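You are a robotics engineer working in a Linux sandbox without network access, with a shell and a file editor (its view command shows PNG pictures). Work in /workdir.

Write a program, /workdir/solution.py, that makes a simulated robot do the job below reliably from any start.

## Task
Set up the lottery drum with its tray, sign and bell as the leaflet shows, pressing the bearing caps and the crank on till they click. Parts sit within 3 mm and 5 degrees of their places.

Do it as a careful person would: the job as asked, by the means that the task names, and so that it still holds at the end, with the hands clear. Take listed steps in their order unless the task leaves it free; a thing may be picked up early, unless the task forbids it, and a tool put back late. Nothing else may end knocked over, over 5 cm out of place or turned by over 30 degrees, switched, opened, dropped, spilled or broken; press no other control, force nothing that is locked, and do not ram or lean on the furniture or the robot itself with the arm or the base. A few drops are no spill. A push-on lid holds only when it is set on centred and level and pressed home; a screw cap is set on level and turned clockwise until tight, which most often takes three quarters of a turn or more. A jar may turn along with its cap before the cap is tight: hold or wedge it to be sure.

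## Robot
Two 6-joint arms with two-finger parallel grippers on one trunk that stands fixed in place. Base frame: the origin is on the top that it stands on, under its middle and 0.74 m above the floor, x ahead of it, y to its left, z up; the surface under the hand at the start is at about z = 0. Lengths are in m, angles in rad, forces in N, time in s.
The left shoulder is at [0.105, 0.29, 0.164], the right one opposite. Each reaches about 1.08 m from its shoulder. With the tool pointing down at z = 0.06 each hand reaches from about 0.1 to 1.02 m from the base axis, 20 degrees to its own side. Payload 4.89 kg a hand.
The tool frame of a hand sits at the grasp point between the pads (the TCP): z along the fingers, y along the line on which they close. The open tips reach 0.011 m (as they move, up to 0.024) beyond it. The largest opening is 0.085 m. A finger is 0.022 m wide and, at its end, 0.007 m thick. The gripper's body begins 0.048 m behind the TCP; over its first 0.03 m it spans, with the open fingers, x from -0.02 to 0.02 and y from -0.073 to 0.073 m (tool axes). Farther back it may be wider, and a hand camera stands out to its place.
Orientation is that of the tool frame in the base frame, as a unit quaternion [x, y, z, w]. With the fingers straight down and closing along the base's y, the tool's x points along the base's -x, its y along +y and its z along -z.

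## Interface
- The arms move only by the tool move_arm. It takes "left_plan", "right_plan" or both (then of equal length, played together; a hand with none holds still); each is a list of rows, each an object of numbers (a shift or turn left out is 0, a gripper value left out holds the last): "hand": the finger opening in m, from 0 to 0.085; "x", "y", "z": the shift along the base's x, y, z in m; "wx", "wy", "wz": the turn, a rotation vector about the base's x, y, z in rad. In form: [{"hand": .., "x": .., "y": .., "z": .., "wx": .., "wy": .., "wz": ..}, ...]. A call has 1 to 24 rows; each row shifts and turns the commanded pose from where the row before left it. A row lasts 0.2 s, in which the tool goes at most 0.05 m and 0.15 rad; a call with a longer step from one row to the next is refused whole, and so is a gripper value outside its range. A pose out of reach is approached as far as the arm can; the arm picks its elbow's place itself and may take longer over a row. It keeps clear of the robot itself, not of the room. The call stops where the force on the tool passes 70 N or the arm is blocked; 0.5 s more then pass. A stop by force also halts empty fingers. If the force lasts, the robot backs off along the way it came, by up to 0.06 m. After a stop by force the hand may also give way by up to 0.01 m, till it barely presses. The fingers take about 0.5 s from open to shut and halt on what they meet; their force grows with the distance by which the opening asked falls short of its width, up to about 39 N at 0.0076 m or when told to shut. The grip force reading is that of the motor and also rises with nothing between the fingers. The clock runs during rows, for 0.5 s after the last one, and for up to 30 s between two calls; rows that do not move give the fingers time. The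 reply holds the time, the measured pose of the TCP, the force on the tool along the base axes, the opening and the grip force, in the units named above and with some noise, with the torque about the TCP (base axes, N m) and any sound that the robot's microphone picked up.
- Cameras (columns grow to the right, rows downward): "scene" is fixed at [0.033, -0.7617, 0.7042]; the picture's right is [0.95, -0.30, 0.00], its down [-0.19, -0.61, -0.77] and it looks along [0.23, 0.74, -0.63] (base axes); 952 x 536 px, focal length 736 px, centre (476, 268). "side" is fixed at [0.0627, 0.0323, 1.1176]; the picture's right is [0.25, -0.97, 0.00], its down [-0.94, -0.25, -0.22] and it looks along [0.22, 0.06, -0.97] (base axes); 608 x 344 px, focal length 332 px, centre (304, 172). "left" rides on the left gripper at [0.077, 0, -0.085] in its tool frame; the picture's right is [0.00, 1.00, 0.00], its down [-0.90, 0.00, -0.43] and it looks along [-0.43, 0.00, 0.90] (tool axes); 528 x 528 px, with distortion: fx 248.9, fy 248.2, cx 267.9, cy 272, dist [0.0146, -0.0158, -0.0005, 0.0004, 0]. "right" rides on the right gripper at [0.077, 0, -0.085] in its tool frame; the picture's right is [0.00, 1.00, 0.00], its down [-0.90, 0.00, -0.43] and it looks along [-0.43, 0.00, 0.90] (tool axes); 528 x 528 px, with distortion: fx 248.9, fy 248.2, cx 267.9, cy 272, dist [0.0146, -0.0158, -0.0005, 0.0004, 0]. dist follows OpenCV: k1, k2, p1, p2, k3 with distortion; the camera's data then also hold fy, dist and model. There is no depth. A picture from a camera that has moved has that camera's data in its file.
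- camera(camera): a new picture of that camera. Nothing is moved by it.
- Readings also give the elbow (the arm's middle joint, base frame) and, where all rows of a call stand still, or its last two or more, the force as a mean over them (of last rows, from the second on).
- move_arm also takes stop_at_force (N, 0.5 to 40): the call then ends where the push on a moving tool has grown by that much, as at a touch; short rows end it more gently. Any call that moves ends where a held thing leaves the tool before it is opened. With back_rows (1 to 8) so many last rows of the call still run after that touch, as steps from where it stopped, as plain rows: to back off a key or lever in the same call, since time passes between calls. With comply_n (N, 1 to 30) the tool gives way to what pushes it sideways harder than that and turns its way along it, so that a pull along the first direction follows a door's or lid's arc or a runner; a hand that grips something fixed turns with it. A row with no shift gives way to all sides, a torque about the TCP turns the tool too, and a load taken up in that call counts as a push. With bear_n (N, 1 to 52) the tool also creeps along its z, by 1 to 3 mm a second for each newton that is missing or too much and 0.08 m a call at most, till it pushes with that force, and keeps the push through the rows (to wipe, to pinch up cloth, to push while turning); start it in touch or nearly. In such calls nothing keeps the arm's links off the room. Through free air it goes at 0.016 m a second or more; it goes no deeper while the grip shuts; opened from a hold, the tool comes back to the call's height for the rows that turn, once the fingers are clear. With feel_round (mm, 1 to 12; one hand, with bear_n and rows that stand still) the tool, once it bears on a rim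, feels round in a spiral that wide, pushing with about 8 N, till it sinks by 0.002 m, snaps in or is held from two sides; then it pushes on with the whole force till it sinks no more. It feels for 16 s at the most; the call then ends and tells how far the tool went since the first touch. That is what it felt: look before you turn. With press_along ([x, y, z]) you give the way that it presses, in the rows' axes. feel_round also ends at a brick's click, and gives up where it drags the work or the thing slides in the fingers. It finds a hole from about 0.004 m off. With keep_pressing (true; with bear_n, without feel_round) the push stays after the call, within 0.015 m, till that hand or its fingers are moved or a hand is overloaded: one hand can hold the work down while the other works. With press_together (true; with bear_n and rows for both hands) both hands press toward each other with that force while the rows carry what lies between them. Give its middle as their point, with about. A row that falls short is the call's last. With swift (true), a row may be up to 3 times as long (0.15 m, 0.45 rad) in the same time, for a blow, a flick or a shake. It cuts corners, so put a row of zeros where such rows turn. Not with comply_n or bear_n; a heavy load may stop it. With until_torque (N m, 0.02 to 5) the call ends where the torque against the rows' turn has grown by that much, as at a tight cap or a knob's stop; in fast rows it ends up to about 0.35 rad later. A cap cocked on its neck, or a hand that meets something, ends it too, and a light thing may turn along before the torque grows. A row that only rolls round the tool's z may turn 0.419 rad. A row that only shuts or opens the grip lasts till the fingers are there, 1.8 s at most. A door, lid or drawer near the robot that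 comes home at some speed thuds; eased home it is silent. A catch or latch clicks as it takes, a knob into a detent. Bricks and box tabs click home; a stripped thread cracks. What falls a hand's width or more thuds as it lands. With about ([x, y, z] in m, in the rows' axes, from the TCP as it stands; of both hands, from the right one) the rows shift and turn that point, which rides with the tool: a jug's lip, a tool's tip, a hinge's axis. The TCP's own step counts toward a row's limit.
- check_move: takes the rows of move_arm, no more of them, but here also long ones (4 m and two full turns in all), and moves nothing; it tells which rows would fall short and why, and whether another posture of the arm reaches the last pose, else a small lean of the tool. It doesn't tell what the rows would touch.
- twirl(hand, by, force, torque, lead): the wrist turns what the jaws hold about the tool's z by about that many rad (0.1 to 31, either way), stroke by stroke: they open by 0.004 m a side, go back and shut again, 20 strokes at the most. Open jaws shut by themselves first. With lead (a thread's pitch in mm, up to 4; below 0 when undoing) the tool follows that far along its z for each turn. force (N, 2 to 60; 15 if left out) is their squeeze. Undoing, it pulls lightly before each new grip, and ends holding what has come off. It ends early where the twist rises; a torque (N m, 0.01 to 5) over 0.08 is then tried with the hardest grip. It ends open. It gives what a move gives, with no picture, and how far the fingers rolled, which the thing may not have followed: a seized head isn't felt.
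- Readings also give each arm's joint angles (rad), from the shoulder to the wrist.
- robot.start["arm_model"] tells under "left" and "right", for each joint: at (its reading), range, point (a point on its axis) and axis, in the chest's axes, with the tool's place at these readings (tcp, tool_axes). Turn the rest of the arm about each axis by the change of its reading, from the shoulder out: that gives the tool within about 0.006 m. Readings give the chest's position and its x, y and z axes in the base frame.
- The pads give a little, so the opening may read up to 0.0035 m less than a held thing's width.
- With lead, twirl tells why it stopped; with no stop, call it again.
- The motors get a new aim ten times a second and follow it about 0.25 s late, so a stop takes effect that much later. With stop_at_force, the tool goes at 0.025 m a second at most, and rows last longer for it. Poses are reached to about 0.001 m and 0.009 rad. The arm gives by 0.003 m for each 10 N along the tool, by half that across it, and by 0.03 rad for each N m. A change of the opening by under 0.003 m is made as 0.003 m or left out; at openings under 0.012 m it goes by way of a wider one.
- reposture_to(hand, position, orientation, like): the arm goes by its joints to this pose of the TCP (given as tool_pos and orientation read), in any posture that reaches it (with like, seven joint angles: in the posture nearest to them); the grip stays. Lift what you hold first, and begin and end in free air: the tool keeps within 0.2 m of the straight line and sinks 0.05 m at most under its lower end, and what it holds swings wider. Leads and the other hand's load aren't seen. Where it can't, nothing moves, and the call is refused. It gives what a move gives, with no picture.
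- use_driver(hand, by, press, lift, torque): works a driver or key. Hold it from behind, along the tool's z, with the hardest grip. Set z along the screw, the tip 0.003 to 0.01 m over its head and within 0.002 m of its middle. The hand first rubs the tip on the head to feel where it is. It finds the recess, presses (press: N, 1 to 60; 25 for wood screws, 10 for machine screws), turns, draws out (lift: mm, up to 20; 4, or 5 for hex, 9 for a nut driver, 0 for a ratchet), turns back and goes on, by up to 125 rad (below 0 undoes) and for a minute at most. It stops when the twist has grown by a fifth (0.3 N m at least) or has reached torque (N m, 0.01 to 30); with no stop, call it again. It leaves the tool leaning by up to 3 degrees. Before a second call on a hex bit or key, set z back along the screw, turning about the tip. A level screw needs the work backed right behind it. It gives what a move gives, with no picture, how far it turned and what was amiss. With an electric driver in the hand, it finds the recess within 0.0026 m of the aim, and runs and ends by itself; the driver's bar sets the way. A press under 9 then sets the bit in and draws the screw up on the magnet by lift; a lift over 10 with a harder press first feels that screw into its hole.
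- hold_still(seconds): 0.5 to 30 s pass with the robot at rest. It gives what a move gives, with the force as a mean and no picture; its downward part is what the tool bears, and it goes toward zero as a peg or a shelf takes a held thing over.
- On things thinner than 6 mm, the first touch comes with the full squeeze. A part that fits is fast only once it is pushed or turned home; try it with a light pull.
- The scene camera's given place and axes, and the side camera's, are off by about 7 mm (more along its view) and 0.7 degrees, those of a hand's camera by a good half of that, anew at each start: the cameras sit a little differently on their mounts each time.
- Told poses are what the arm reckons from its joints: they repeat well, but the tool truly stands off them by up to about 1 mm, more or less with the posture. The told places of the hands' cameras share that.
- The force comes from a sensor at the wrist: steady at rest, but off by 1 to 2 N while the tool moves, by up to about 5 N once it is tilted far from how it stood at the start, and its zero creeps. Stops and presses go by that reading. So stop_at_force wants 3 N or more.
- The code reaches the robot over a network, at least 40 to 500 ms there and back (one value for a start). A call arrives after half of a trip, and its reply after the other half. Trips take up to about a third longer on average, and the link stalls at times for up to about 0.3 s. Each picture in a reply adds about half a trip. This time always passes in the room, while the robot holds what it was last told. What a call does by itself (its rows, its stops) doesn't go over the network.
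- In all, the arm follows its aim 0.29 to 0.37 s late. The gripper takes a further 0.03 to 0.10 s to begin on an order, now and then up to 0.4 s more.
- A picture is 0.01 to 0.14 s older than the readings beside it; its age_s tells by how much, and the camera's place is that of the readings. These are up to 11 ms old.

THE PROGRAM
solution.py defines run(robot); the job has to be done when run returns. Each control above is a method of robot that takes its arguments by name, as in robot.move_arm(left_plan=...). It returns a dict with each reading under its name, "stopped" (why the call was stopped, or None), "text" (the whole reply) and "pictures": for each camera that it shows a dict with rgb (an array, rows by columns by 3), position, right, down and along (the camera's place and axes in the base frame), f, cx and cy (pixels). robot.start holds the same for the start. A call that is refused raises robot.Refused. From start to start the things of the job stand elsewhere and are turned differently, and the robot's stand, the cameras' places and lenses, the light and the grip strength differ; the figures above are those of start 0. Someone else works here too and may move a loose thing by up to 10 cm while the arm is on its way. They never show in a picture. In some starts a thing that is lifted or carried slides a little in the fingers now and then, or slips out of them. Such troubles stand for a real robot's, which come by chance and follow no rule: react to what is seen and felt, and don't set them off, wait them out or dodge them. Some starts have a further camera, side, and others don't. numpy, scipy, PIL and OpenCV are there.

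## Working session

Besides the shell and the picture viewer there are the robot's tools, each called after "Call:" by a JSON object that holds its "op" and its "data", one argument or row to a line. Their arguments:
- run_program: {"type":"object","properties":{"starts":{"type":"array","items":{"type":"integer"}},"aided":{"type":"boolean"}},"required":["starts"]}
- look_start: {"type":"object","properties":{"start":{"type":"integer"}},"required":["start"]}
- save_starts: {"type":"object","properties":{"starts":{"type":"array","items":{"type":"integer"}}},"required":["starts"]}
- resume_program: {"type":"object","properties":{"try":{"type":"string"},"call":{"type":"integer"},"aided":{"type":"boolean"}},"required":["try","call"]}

Start 0 reads:
clock: 0.0
left_tool_pos: [0.5061, 0.432, 0.2668]
left_orientation: [0.0, 1.0, 0.0, 0.0]
left_wrist_force: [0.0, 0.0, 0.0]
left_moment: [0.0, 0.0, 0.0]
left_width: 0.0851
left_gripper_force: 0.1
left_joint angles: [-0.332, -0.14, 0.0, 1.906, 1.766, 1.571, -0.332]
left_elbow: [0.0061, 0.394, 0.585]
right_tool_pos: [0.5596, -0.0377, 0.2662]
right_orientation: [0.0, 1.0, 0.0, 0.0]
right_wrist_force: [0.0, 0.0, 0.0]
right_moment: [0.0, 0.0, 0.0]
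right_width: 0.0851
right_gripper_force: 0.0
right_joint angles: [0.438, 0.305, 0.0, 1.422, 1.726, 1.571, 0.438]
right_elbow: [0.1721, -0.36, 0.5691]
chest position: [-0.0002, -0.0001, 0.1639]
chest axes: [[1.0, -0.0002, 0.0], [0.0002, 1.0, 0.0], [0.0, 0.0, 1.0]]
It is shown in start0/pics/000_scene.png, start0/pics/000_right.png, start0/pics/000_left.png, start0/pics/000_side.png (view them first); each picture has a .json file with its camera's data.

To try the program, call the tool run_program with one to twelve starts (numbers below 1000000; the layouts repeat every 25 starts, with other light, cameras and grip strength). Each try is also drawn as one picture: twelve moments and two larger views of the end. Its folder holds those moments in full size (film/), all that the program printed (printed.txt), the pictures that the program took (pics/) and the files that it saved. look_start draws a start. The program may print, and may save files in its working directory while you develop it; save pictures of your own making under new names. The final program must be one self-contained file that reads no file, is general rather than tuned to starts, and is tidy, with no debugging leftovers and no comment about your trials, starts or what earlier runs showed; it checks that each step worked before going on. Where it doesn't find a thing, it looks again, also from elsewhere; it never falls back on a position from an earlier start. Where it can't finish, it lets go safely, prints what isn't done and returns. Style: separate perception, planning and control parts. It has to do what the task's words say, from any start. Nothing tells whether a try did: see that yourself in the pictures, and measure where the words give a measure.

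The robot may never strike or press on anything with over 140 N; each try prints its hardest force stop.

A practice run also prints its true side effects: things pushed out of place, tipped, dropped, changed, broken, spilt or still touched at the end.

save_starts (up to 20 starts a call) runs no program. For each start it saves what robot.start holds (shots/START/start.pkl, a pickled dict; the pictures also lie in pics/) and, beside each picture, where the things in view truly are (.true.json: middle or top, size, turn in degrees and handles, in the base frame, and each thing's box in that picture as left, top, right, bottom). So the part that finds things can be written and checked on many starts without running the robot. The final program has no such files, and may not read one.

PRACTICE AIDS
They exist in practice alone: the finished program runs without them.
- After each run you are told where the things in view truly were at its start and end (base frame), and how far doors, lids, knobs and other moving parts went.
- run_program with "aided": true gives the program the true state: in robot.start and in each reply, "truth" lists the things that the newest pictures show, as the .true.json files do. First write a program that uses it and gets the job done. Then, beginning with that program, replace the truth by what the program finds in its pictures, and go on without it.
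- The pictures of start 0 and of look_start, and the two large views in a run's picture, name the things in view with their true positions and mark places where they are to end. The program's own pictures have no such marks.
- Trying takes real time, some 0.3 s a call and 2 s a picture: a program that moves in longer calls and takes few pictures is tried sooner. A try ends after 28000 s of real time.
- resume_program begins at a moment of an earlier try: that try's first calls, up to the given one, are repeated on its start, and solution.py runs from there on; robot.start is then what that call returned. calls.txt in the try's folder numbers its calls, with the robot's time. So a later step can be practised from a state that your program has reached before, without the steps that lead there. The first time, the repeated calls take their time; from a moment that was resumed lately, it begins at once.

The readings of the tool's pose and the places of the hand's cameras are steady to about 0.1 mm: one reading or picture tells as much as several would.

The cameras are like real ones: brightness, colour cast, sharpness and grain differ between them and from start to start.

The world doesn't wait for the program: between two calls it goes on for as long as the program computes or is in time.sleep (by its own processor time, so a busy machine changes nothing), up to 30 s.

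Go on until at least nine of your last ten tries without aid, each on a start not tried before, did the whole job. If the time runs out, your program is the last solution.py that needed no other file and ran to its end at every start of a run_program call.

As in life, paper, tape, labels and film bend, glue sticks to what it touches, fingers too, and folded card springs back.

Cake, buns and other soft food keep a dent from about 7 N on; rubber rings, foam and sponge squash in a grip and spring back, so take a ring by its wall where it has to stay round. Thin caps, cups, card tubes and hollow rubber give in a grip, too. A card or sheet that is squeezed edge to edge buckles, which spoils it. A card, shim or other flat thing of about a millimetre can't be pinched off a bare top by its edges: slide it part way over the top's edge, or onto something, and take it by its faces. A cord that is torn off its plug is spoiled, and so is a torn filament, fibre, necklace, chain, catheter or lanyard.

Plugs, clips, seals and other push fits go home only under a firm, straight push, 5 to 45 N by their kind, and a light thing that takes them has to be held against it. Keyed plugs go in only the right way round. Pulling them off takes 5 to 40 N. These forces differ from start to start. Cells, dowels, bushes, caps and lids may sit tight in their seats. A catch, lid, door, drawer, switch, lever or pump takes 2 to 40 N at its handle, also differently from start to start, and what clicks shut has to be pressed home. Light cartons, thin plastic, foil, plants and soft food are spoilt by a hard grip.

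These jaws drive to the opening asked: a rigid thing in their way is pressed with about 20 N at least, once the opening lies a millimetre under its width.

```bash
cd /workdir; ls -laR . | head -50; cat start0/pics/*.json; nproc; free -g; python3 -V; pip list 2>/dev/null | head -60
```

```text
.:
total 16
drwxr-xr-x  4 agent agent 4096 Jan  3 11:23 .
drwxr-xr-x 22 root  root  4096 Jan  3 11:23 ..
drwxr-xr-x  2 agent agent 4096 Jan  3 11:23 pics
drwxr-xr-x  3 agent agent 4096 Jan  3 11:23 start0

./pics:
total 8
drwxr-xr-x 2 agent agent 4096 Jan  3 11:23 .
drwxr-xr-x 4 agent agent 4096 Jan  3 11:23 ..

./start0:
total 12
drwxr-xr-x 3 agent agent 4096 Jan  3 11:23 .
drwxr-xr-x 4 agent agent 4096 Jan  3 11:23 ..
drwxr-xr-x 2 agent agent 4096 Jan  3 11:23 pics

./start0/pics:
total 1748
drwxr-xr-x 2 agent agent   4096 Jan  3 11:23 .
drwxr-xr-x 3 agent agent   4096 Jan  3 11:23 ..
-rw-r--r-- 1 agent agent    276 Jan  1  1970 000_left.json
-rw-r--r-- 1 agent agent 359913 Jan  1  1970 000_left.png
-rw-r--r-- 1 agent agent    276 Jan  1  1970 000_right.json
-rw-r--r-- 1 agent agent 353228 Jan  1  1970 000_right.png
-rw-r--r-- 1 agent agent    198 Jan  1  1970 000_scene.json
-rw-r--r-- 1 agent agent 714061 Jan  1  1970 000_scene.png
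-rw-r--r-- 1 agent agent    197 Jan  1  1970 000_side.json
-rw-r--r-- 1 agent agent 328528 Jan  1  1970 000_side.png
{"position": [0.4295, 0.4327, 0.3522], "right": [0.0004, 1.0, -0.0003], "down": [0.9025, -0.0002, 0.4308], "along": [0.4308, -0.0004, -0.9025], "f": 248.9, "cx": 267.9, "cy": 272.0, "fy": 248.2, "dist": [0.0146, -0.0158, -0.0005, 0.0004, 0], "model": "radial", "age_s": 0.036}{"position": [0.4842, -0.0378, 0.3505], "right": [0.0008, 1.0, 0.0002], "down": [0.9028, -0.0008, 0.4302], "along": [0.4302, -0.0003, -0.9028], "f": 248.9, "cx": 267.9, "cy": 272.0, "fy": 248.2, "dist": [0.0146, -0.0158, -0.0005, 0.0004, 0], "model": "radial", "age_s": 0.032}{"position": [0.033, -0.7617, 0.7042], "right": [0.9535, -0.3012, 0.0], "down": [-0.1912, -0.6053, -0.7727], "along": [0.2328, 0.7368, -0.6348], "f": 736.3, "cx": 476.0, "cy": 268.0, "age_s": 0.081}{"position": [0.0627, 0.0323, 1.1176], "right": [0.2532, -0.9674, 0.0], "down": [-0.943, -0.2468, -0.2232], "along": [0.2159, 0.0565, -0.9748], "f": 331.7, "cx": 304.0, "cy": 172.0, "age_s": 0.074}2
               total        used        free      shared  buff/cache   available
Mem:               3           0           3           0           0           3
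Swap:              0           0           0
Python 3.13.15
```

View /workdir/start0/pics/000_scene.png

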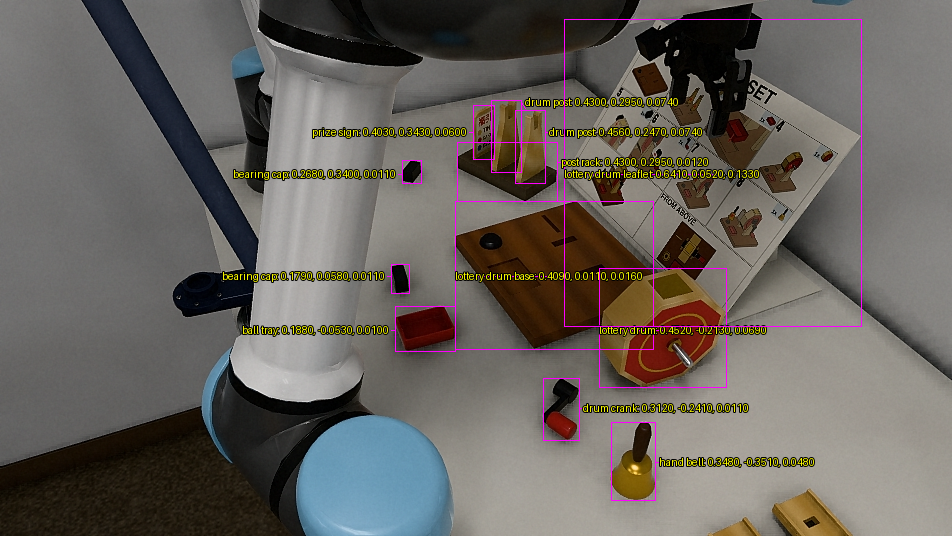

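View /workdir/start0/pics/000_right.png

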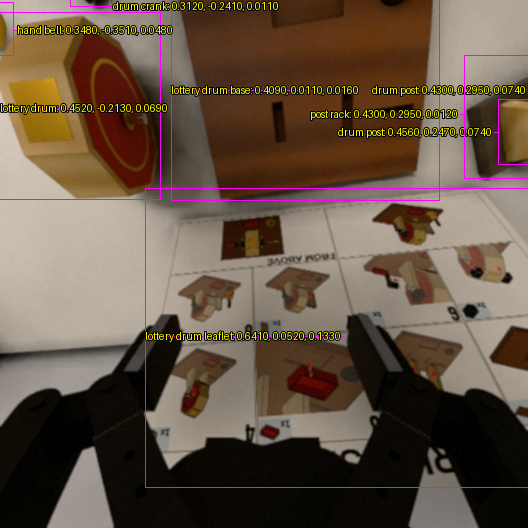

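View /workdir/start0/pics/000_left.png

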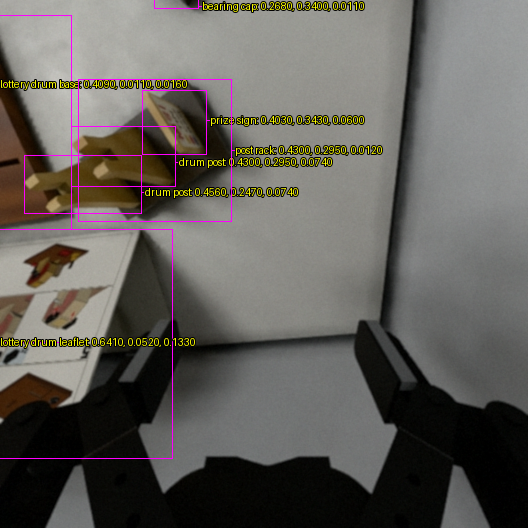

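View /workdir/start0/pics/000_side.png

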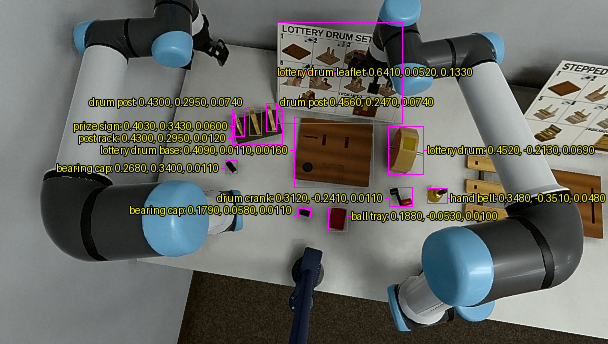

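Call:
{"op": "save_starts", "data": {
  "starts": [0,1,2,3,4,5,6,7,8,9,10,11]
}}

```text
shots/0: start.pkl, pics/000_scene.true.json, pics/000_right.true.json, pics/000_left.true.json, pics/000_side.true.json
shots/1: start.pkl, pics/000_scene.true.json, pics/000_right.true.json, pics/000_left.true.json, pics/000_side.true.json
shots/2: start.pkl, pics/000_scene.true.json, pics/000_right.true.json, pics/000_left.true.json, pics/000_side.true.json
shots/3: start.pkl, pics/000_scene.true.json, pics/000_right.true.json, pics/000_left.true.json, pics/000_side.true.json
shots/4: start.pkl, pics/000_scene.true.json, pics/000_right.true.json, pics/000_left.true.json, pics/000_side.true.json
shots/5: start.pkl, pics/000_scene.true.json, pics/000_right.true.json, pics/000_left.true.json, pics/000_side.true.json
shots/6: start.pkl, pics/000_scene.true.json, pics/000_right.true.json, pics/000_left.true.json, pics/000_side.true.json
shots/7: start.pkl, pics/000_scene.true.json, pics/000_right.true.json, pics/000_left.true.json, pics/000_side.true.json
shots/8: start.pkl, pics/000_scene.true.json, pics/000_right.true.json, pics/000_left.true.json, pics/000_side.true.json
shots/9: start.pkl, pics/000_scene.true.json, pics/000_right.true.json, pics/000_left.true.json, pics/000_side.true.json
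shots/10: start.pkl, pics/000_scene.true.json, pics/000_right.true.json, pics/000_left.true.json, pics/000_side.true.json
shots/11: start.pkl, pics/000_scene.true.json, pics/000_right.true.json, pics/000_left.true.json, pics/000_side.true.json
```

Call:
{"op": "look_start", "data": {
  "start": 1
}}

```text
clock: 0.0
left_tool_pos: [0.399, 0.3944, 0.3411]
left_orientation: [0.0, 1.0, 0.0, -0.001]
left_wrist_force: [0.0, 0.0, 0.0]
left_moment: [0.0, 0.0, 0.0]
left_width: 0.0851
left_gripper_force: 0.0
left_joint angles: [-0.33, -0.431, 0.0, 1.918, 1.484, 1.571, -0.33]
left_elbow: [-0.1061, 0.356, 0.5501]
right_tool_pos: [0.4733, 0.0409, 0.298]
right_orientation: [0.0, 1.0, 0.0, 0.0]
right_wrist_force: [0.0, 0.0, 0.0]
right_moment: [0.0, 0.0, 0.0]
right_width: 0.0851
right_gripper_force: 0.1
right_joint angles: [0.621, 0.271, 0.0, 1.386, 1.658, 1.571, 0.623]
right_elbow: [0.148, -0.348, 0.574]
chest position: [-0.0002, -0.0001, 0.1638]
chest axes: [[1.0, -0.0001, 0.0], [0.0001, 1.0, 0.0], [0.0, 0.0, 1.0]]
pictures: runs/002_start1/pics/000_scene.png, runs/002_start1/pics/000_right.png, runs/002_start1/pics/000_left.png, runs/002_start1/pics/000_side.png
```

```bash
cd /workdir; ls shots/0 shots/0/pics; cat shots/0/pics/000_scene.true.json; echo; cat shots/0/pics/000_side.true.json; python3 -c "
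import pickle
s=pickle.load(open('shots/0/start.pkl','rb'))
for k,v in s.items():
    if k=='pictures':
        for c,p in v.items(): print(c,{a:(b if a!='rgb' else b.shape) for a,b in p.items()})
    else: print(k,repr(v))
"
```

```text
shots/0:
pics
start.pkl

shots/0/pics:
000_left.json
000_left.png
000_left.true.json
000_right.json
000_right.png
000_right.true.json
000_scene.json
000_scene.png
000_scene.true.json
000_side.json
000_side.png
000_side.true.json
{"time_s": 0.0, "things": [{"name": "lottery drum base", "centre": [0.409, 0.011, 0.016], "size": [0.25, 0.22, 0.031], "yaw": -82.0, "tilt": 0, "foot_top_z": [0.0, 0.031], "box": [455, 201, 653, 349]}, {"name": "drum post", "centre": [0.43, 0.295, 0.074], "size": [0.068, 0.012, 0.132], "yaw": 29.0, "tilt": 0, "foot_top_z": [0.008, 0.14], "box": [491, 100, 521, 172]}, {"name": "drum post", "centre": [0.456, 0.247, 0.074], "size": [0.068, 0.012, 0.132], "yaw": 29.0, "tilt": 0, "foot_top_z": [0.008, 0.14], "box": [515, 110, 545, 183]}, {"name": "lottery drum", "centre": [0.452, -0.213, 0.069], "size": [0.139, 0.139, 0.114], "yaw": 92.0, "tilt": 90, "foot_top_z": [0.0, 0.139], "box": [599, 268, 726, 387]}, {"name": "ball tray", "centre": [0.188, -0.053, 0.01], "size": [0.07, 0.05, 0.02], "yaw": 2.0, "tilt": 0, "foot_top_z": [0.0, 0.02], "box": [395, 306, 455, 351]}, {"name": "hand bell", "centre": [0.348, -0.351, 0.048], "size": [0.049, 0.049, 0.096], "yaw": -112.0, "tilt": 0, "foot_top_z": [0.0, 0.096], "box": [611, 422, 655, 500]}, {"name": "prize sign", "centre": [0.403, 0.343, 0.06], "size": [0.05, 0.006, 0.1], "yaw": 29.0, "tilt": 0, "foot_top_z": [0.01, 0.11], "box": [473, 105, 494, 159]}, {"name": "bearing cap", "centre": [0.179, 0.058, 0.011], "size": [0.037, 0.019, 0.022], "yaw": -93.0, "tilt": 0, "foot_top_z":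 [0.0, 0.022], "box": [391, 264, 409, 293]}, {"name": "bearing cap", "centre": [0.268, 0.34, 0.011], "size": [0.037, 0.019, 0.022], "yaw": -128.0, "tilt": 0, "foot_top_z": [0.0, 0.022], "box": [402, 160, 421, 183]}, {"name": "drum crank", "centre": [0.312, -0.241, 0.011], "size": [0.068, 0.022, 0.056], "yaw": -150.0, "tilt": 90, "foot_top_z": [0.0, 0.022], "box": [543, 378, 579, 440]}, {"name": "lottery drum leaflet", "centre": [0.641, 0.052, 0.133], "size": [0.42, 0.193, 0.265], "yaw": -84.0, "tilt": 0, "foot_top_z": [0.0, 0.265], "box": [564, 19, 861, 326]}, {"name": "post rack", "centre": [0.43, 0.295, 0.012], "size": [0.16, 0.085, 0.024], "yaw": -61.0, "tilt": 0, "foot_top_z": [0.0, 0.024], "box": [457, 142, 557, 201]}]}
{"time_s": 0.0, "things": [{"name": "lottery drum base", "centre": [0.409, 0.011, 0.016], "size": [0.25, 0.22, 0.031], "yaw": -82.0, "tilt": 0, "foot_top_z": [0.0, 0.031], "box": [294, 117, 373, 187]}, {"name": "drum post", "centre": [0.43, 0.295, 0.074], "size": [0.068, 0.012, 0.132], "yaw": 29.0, "tilt": 0, "foot_top_z": [0.008, 0.14], "box": [249, 107, 261, 135]}, {"name": "drum post", "centre": [0.456, 0.247, 0.074], "size": [0.068, 0.012, 0.132], "yaw": 29.0, "tilt": 0, "foot_top_z": [0.008, 0.14], "box": [266, 103, 276, 131]}, {"name": "lottery drum", "centre": [0.452, -0.213, 0.069], "size": [0.139, 0.139, 0.114], "yaw": 92.0, "tilt": 90, "foot_top_z": [0.0, 0.139], "box": [388, 126, 423, 174]}, {"name": "ball tray", "centre": [0.188, -0.053, 0.01], "size": [0.07, 0.05, 0.02], "yaw": 2.0, "tilt": 0, "foot_top_z": [0.0, 0.02], "box": [328, 207, 347, 231]}, {"name": "hand bell", "centre": [0.348, -0.351, 0.048], "size": [0.049, 0.049, 0.096], "yaw": -112.0, "tilt": 0, "foot_top_z": [0.0, 0.096], "box": [427, 188, 447, 203]}, {"name": "prize sign",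 "centre": [0.403, 0.343, 0.06], "size": [0.05, 0.006, 0.1], "yaw": 29.0, "tilt": 0, "foot_top_z": [0.01, 0.11], "box": [234, 113, 244, 136]}, {"name": "bearing cap", "centre": [0.179, 0.058, 0.011], "size": [0.037, 0.019, 0.022], "yaw": -93.0, "tilt": 0, "foot_top_z": [0.0, 0.022], "box": [298, 208, 310, 217]}, {"name": "bearing cap", "centre": [0.268, 0.34, 0.011], "size": [0.037, 0.019, 0.022], "yaw": -128.0, "tilt": 0, "foot_top_z": [0.0, 0.022], "box": [225, 160, 237, 173]}, {"name": "drum crank", "centre": [0.312, -0.241, 0.011], "size": [0.068, 0.022, 0.056], "yaw": -150.0, "tilt": 90, "foot_top_z": [0.0, 0.022], "box": [389, 187, 412, 206]}, {"name": "lottery drum leaflet", "centre": [0.641, 0.052, 0.133], "size": [0.42, 0.193, 0.265], "yaw": -84.0, "tilt": 0, "foot_top_z": [0.0, 0.265], "box": [277, 22, 402, 123]}, {"name": "post rack", "centre": [0.43, 0.295, 0.012], "size": [0.16, 0.085, 0.024], "yaw": -61.0, "tilt": 0, "foot_top_z": [0.0, 0.024], "box": [232, 109, 282, 144]}]}stopped None
text 'clock: 0.0\nleft_tool_pos: [0.5061, 0.432, 0.2668]\nleft_orientation: [0.0, 1.0, 0.0, 0.0]\nleft_wrist_force: [0.0, 0.0, 0.0]\nleft_moment: [0.0, 0.0, 0.0]\nleft_width: 0.0851\nleft_gripper_force: 0.1\nleft_joint angles: [-0.332, -0.14, 0.0, 1.906, 1.766, 1.571, -0.332]\nleft_elbow: [0.0061, 0.394, 0.585]\nright_tool_pos: [0.5596, -0.0377, 0.2662]\nright_orientation: [0.0, 1.0, 0.0, 0.0]\nright_wrist_force: [0.0, 0.0, 0.0]\nright_moment: [0.0, 0.0, 0.0]\nright_width: 0.0851\nright_gripper_force: 0.0\nright_joint angles: [0.438, 0.305, 0.0, 1.422, 1.726, 1.571, 0.438]\nright_elbow: [0.1721, -0.36, 0.5691]\nchest position: [-0.0002, -0.0001, 0.1639]\nchest axes: [[1.0, -0.0002, 0.0], [0.0002, 1.0, 0.0], [0.0, 0.0, 1.0]]'
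clock 0.0
left_tool_pos [0.5061, 0.432, 0.2668]
left_orientation [0.0, 1.0, 0.0, 0.0]
left_wrist_force [0.0, 0.0, 0.0]
left_moment [0.0, 0.0, 0.0]
left_width 0.0851
left_gripper_force 0.1
left_joint angles [-0.332, -0.14, 0.0, 1.906, 1.766, 1.571, -0.332]
left_elbow [0.0061, 0.394, 0.585]
right_tool_pos [0.5596, -0.0377, 0.2662]
right_orientation [0.0, 1.0, 0.0, 0.0]
right_wrist_force [0.0, 0.0, 0.0]
right_moment [0.0, 0.0, 0.0]
right_width 0.0851
right_gripper_force 0.0
right_joint angles [0.438, 0.305, 0.0, 1.422, 1.726, 1.571, 0.438]
right_elbow [0.1721, -0.36, 0.5691]
chest position [-0.0002, -0.0001, 0.1639]
chest axes [[1.0, -0.0002, 0.0], [0.0002, 1.0, 0.0], [0.0, 0.0, 1.0]]
scene {'position': array([ 0.033 , -0.7617,  0.7042]), 'right': array([ 0.9535, -0.3012,  0.    ]), 'down': array([-0.1912, -0.6053, -0.7727]), 'along': array([ 0.2328,  0.7368, -0.6348]), 'f': 736.3, 'cx': 476.0, 'cy': 268.0, 'age_s': 0.081, 'rgb': (536, 952, 3)}
right {'position': array([ 0.4842, -0.0378,  0.3505]), 'right': array([8.e-04, 1.e+00, 2.e-04]), 'down': array([ 9.028e-01, -8.000e-04,  4.302e-01]), 'along': array([ 4.302e-01, -3.000e-04, -9.028e-01]), 'f': 248.9, 'cx': 267.9, 'cy': 272.0, 'fy': 248.2, 'dist': array([ 0.0146, -0.0158, -0.0005,  0.0004,  0.    ]), 'model': 'radial', 'age_s': 0.032, 'rgb': (528, 528, 3)}
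left {'position': array([0.4295, 0.4327, 0.3522]), 'right': array([ 4.e-04,  1.e+00, -3.e-04]), 'down': array([ 9.025e-01, -2.000e-04,  4.308e-01]), 'along': array([ 4.308e-01, -4.000e-04, -9.025e-01]), 'f': 248.9, 'cx': 267.9, 'cy': 272.0, 'fy': 248.2, 'dist': array([ 0.0146, -0.0158, -0.0005,  0.0004,  0.    ]), 'model': 'radial', 'age_s': 0.036, 'rgb': (528, 528, 3)}
side {'position': array([0.0627, 0.0323, 1.1176]), 'right': array([ 0.2532, -0.9674,  0.    ]), 'down': array([-0.943 , -0.2468, -0.2232]), 'along': array([ 0.2159,  0.0565, -0.9748]), 'f': 331.7, 'cx': 304.0, 'cy': 172.0, 'age_s': 0.074, 'rgb': (344, 608, 3)}
arm_model {'left': {'at': [-0.33214, -0.13963, 0.0, 1.90538, 1.76575, 1.5708, -0.33249], 'range': [[-2.96706, 2.96706], [-1.65806, 1.95477], [0.0, 0.0], [0.03491, 2.86234], [-1.15192, 4.76475], [-2.96706, 2.96706], [-3.05433, 3.05433]], 'point': [[0.06, 0.42, 0.0], [0.105, 0.2895, 0.0], [0.105, 0.2895, 0.0], [0.0064, 0.3941, 0.4209], [0.37, 0.5195, 0.3449], [0.4114, 0.3994, 0.3449], [0.5059, 0.432, 0.2449]], 'axis': [[0.0, 0.0, -1.0], [-0.326, 0.9454, 0.0], [0.0, 0.0, 0.0], [-0.326, 0.9454, 0.0], [0.326, -0.9454, 0.0], [0.9454, 0.326, -0.0001], [0.0, 0.0001, 1.0]], 'slides': [False, False, False, False, False, False, False], 'tcp': [0.5059, 0.432, 0.1029], 'tool_axes': [[-1.0, 0.0004, 0.0], [0.0004, 1.0, -0.0001], [0.0, -0.0001, -1.0]]}, 'right': {'at': [0.43843, 0.30491, 0.0, 1.42209, 1.72648, 1.5701, 0.43895], 'range': [[-2.96706, 2.96706], [-1.65806, 1.95477], [0.0, 0.0], [0.03491, 2.86234], [-1.15192, 4.76475], [-2.96706, 2.96706], [-3.05433, 3.05433]], 'point': [[0.06, -0.42, 0.0], [0.0014, -0.2951, 0.0], [0.0014, -0.2951, 0.0], [0.1725, -0.3595, 0.4054], [0.5231, -0.1951, 0.3445], [0.4692, -0.0801, 0.3445], [0.5597, -0.0376, 0.2444]], 'axis':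 [[0.0, 0.0, 1.0], [-0.4245, 0.9054, 0.0], [0.0, 0.0, 0.0], [-0.4245, 0.9054, 0.0], [0.4245, -0.9054, 0.0], [-0.9054, -0.4245, 0.0004], [-0.0007, 0.0004, -1.0]], 'slides': [False, False, False, False, False, False, False], 'tcp': [0.5596, -0.0376, 0.1024], 'tool_axes': [[-1.0, 0.0005, 0.0007], [0.0005, 1.0, 0.0004], [-0.0007, 0.0004, -1.0]]}}
```

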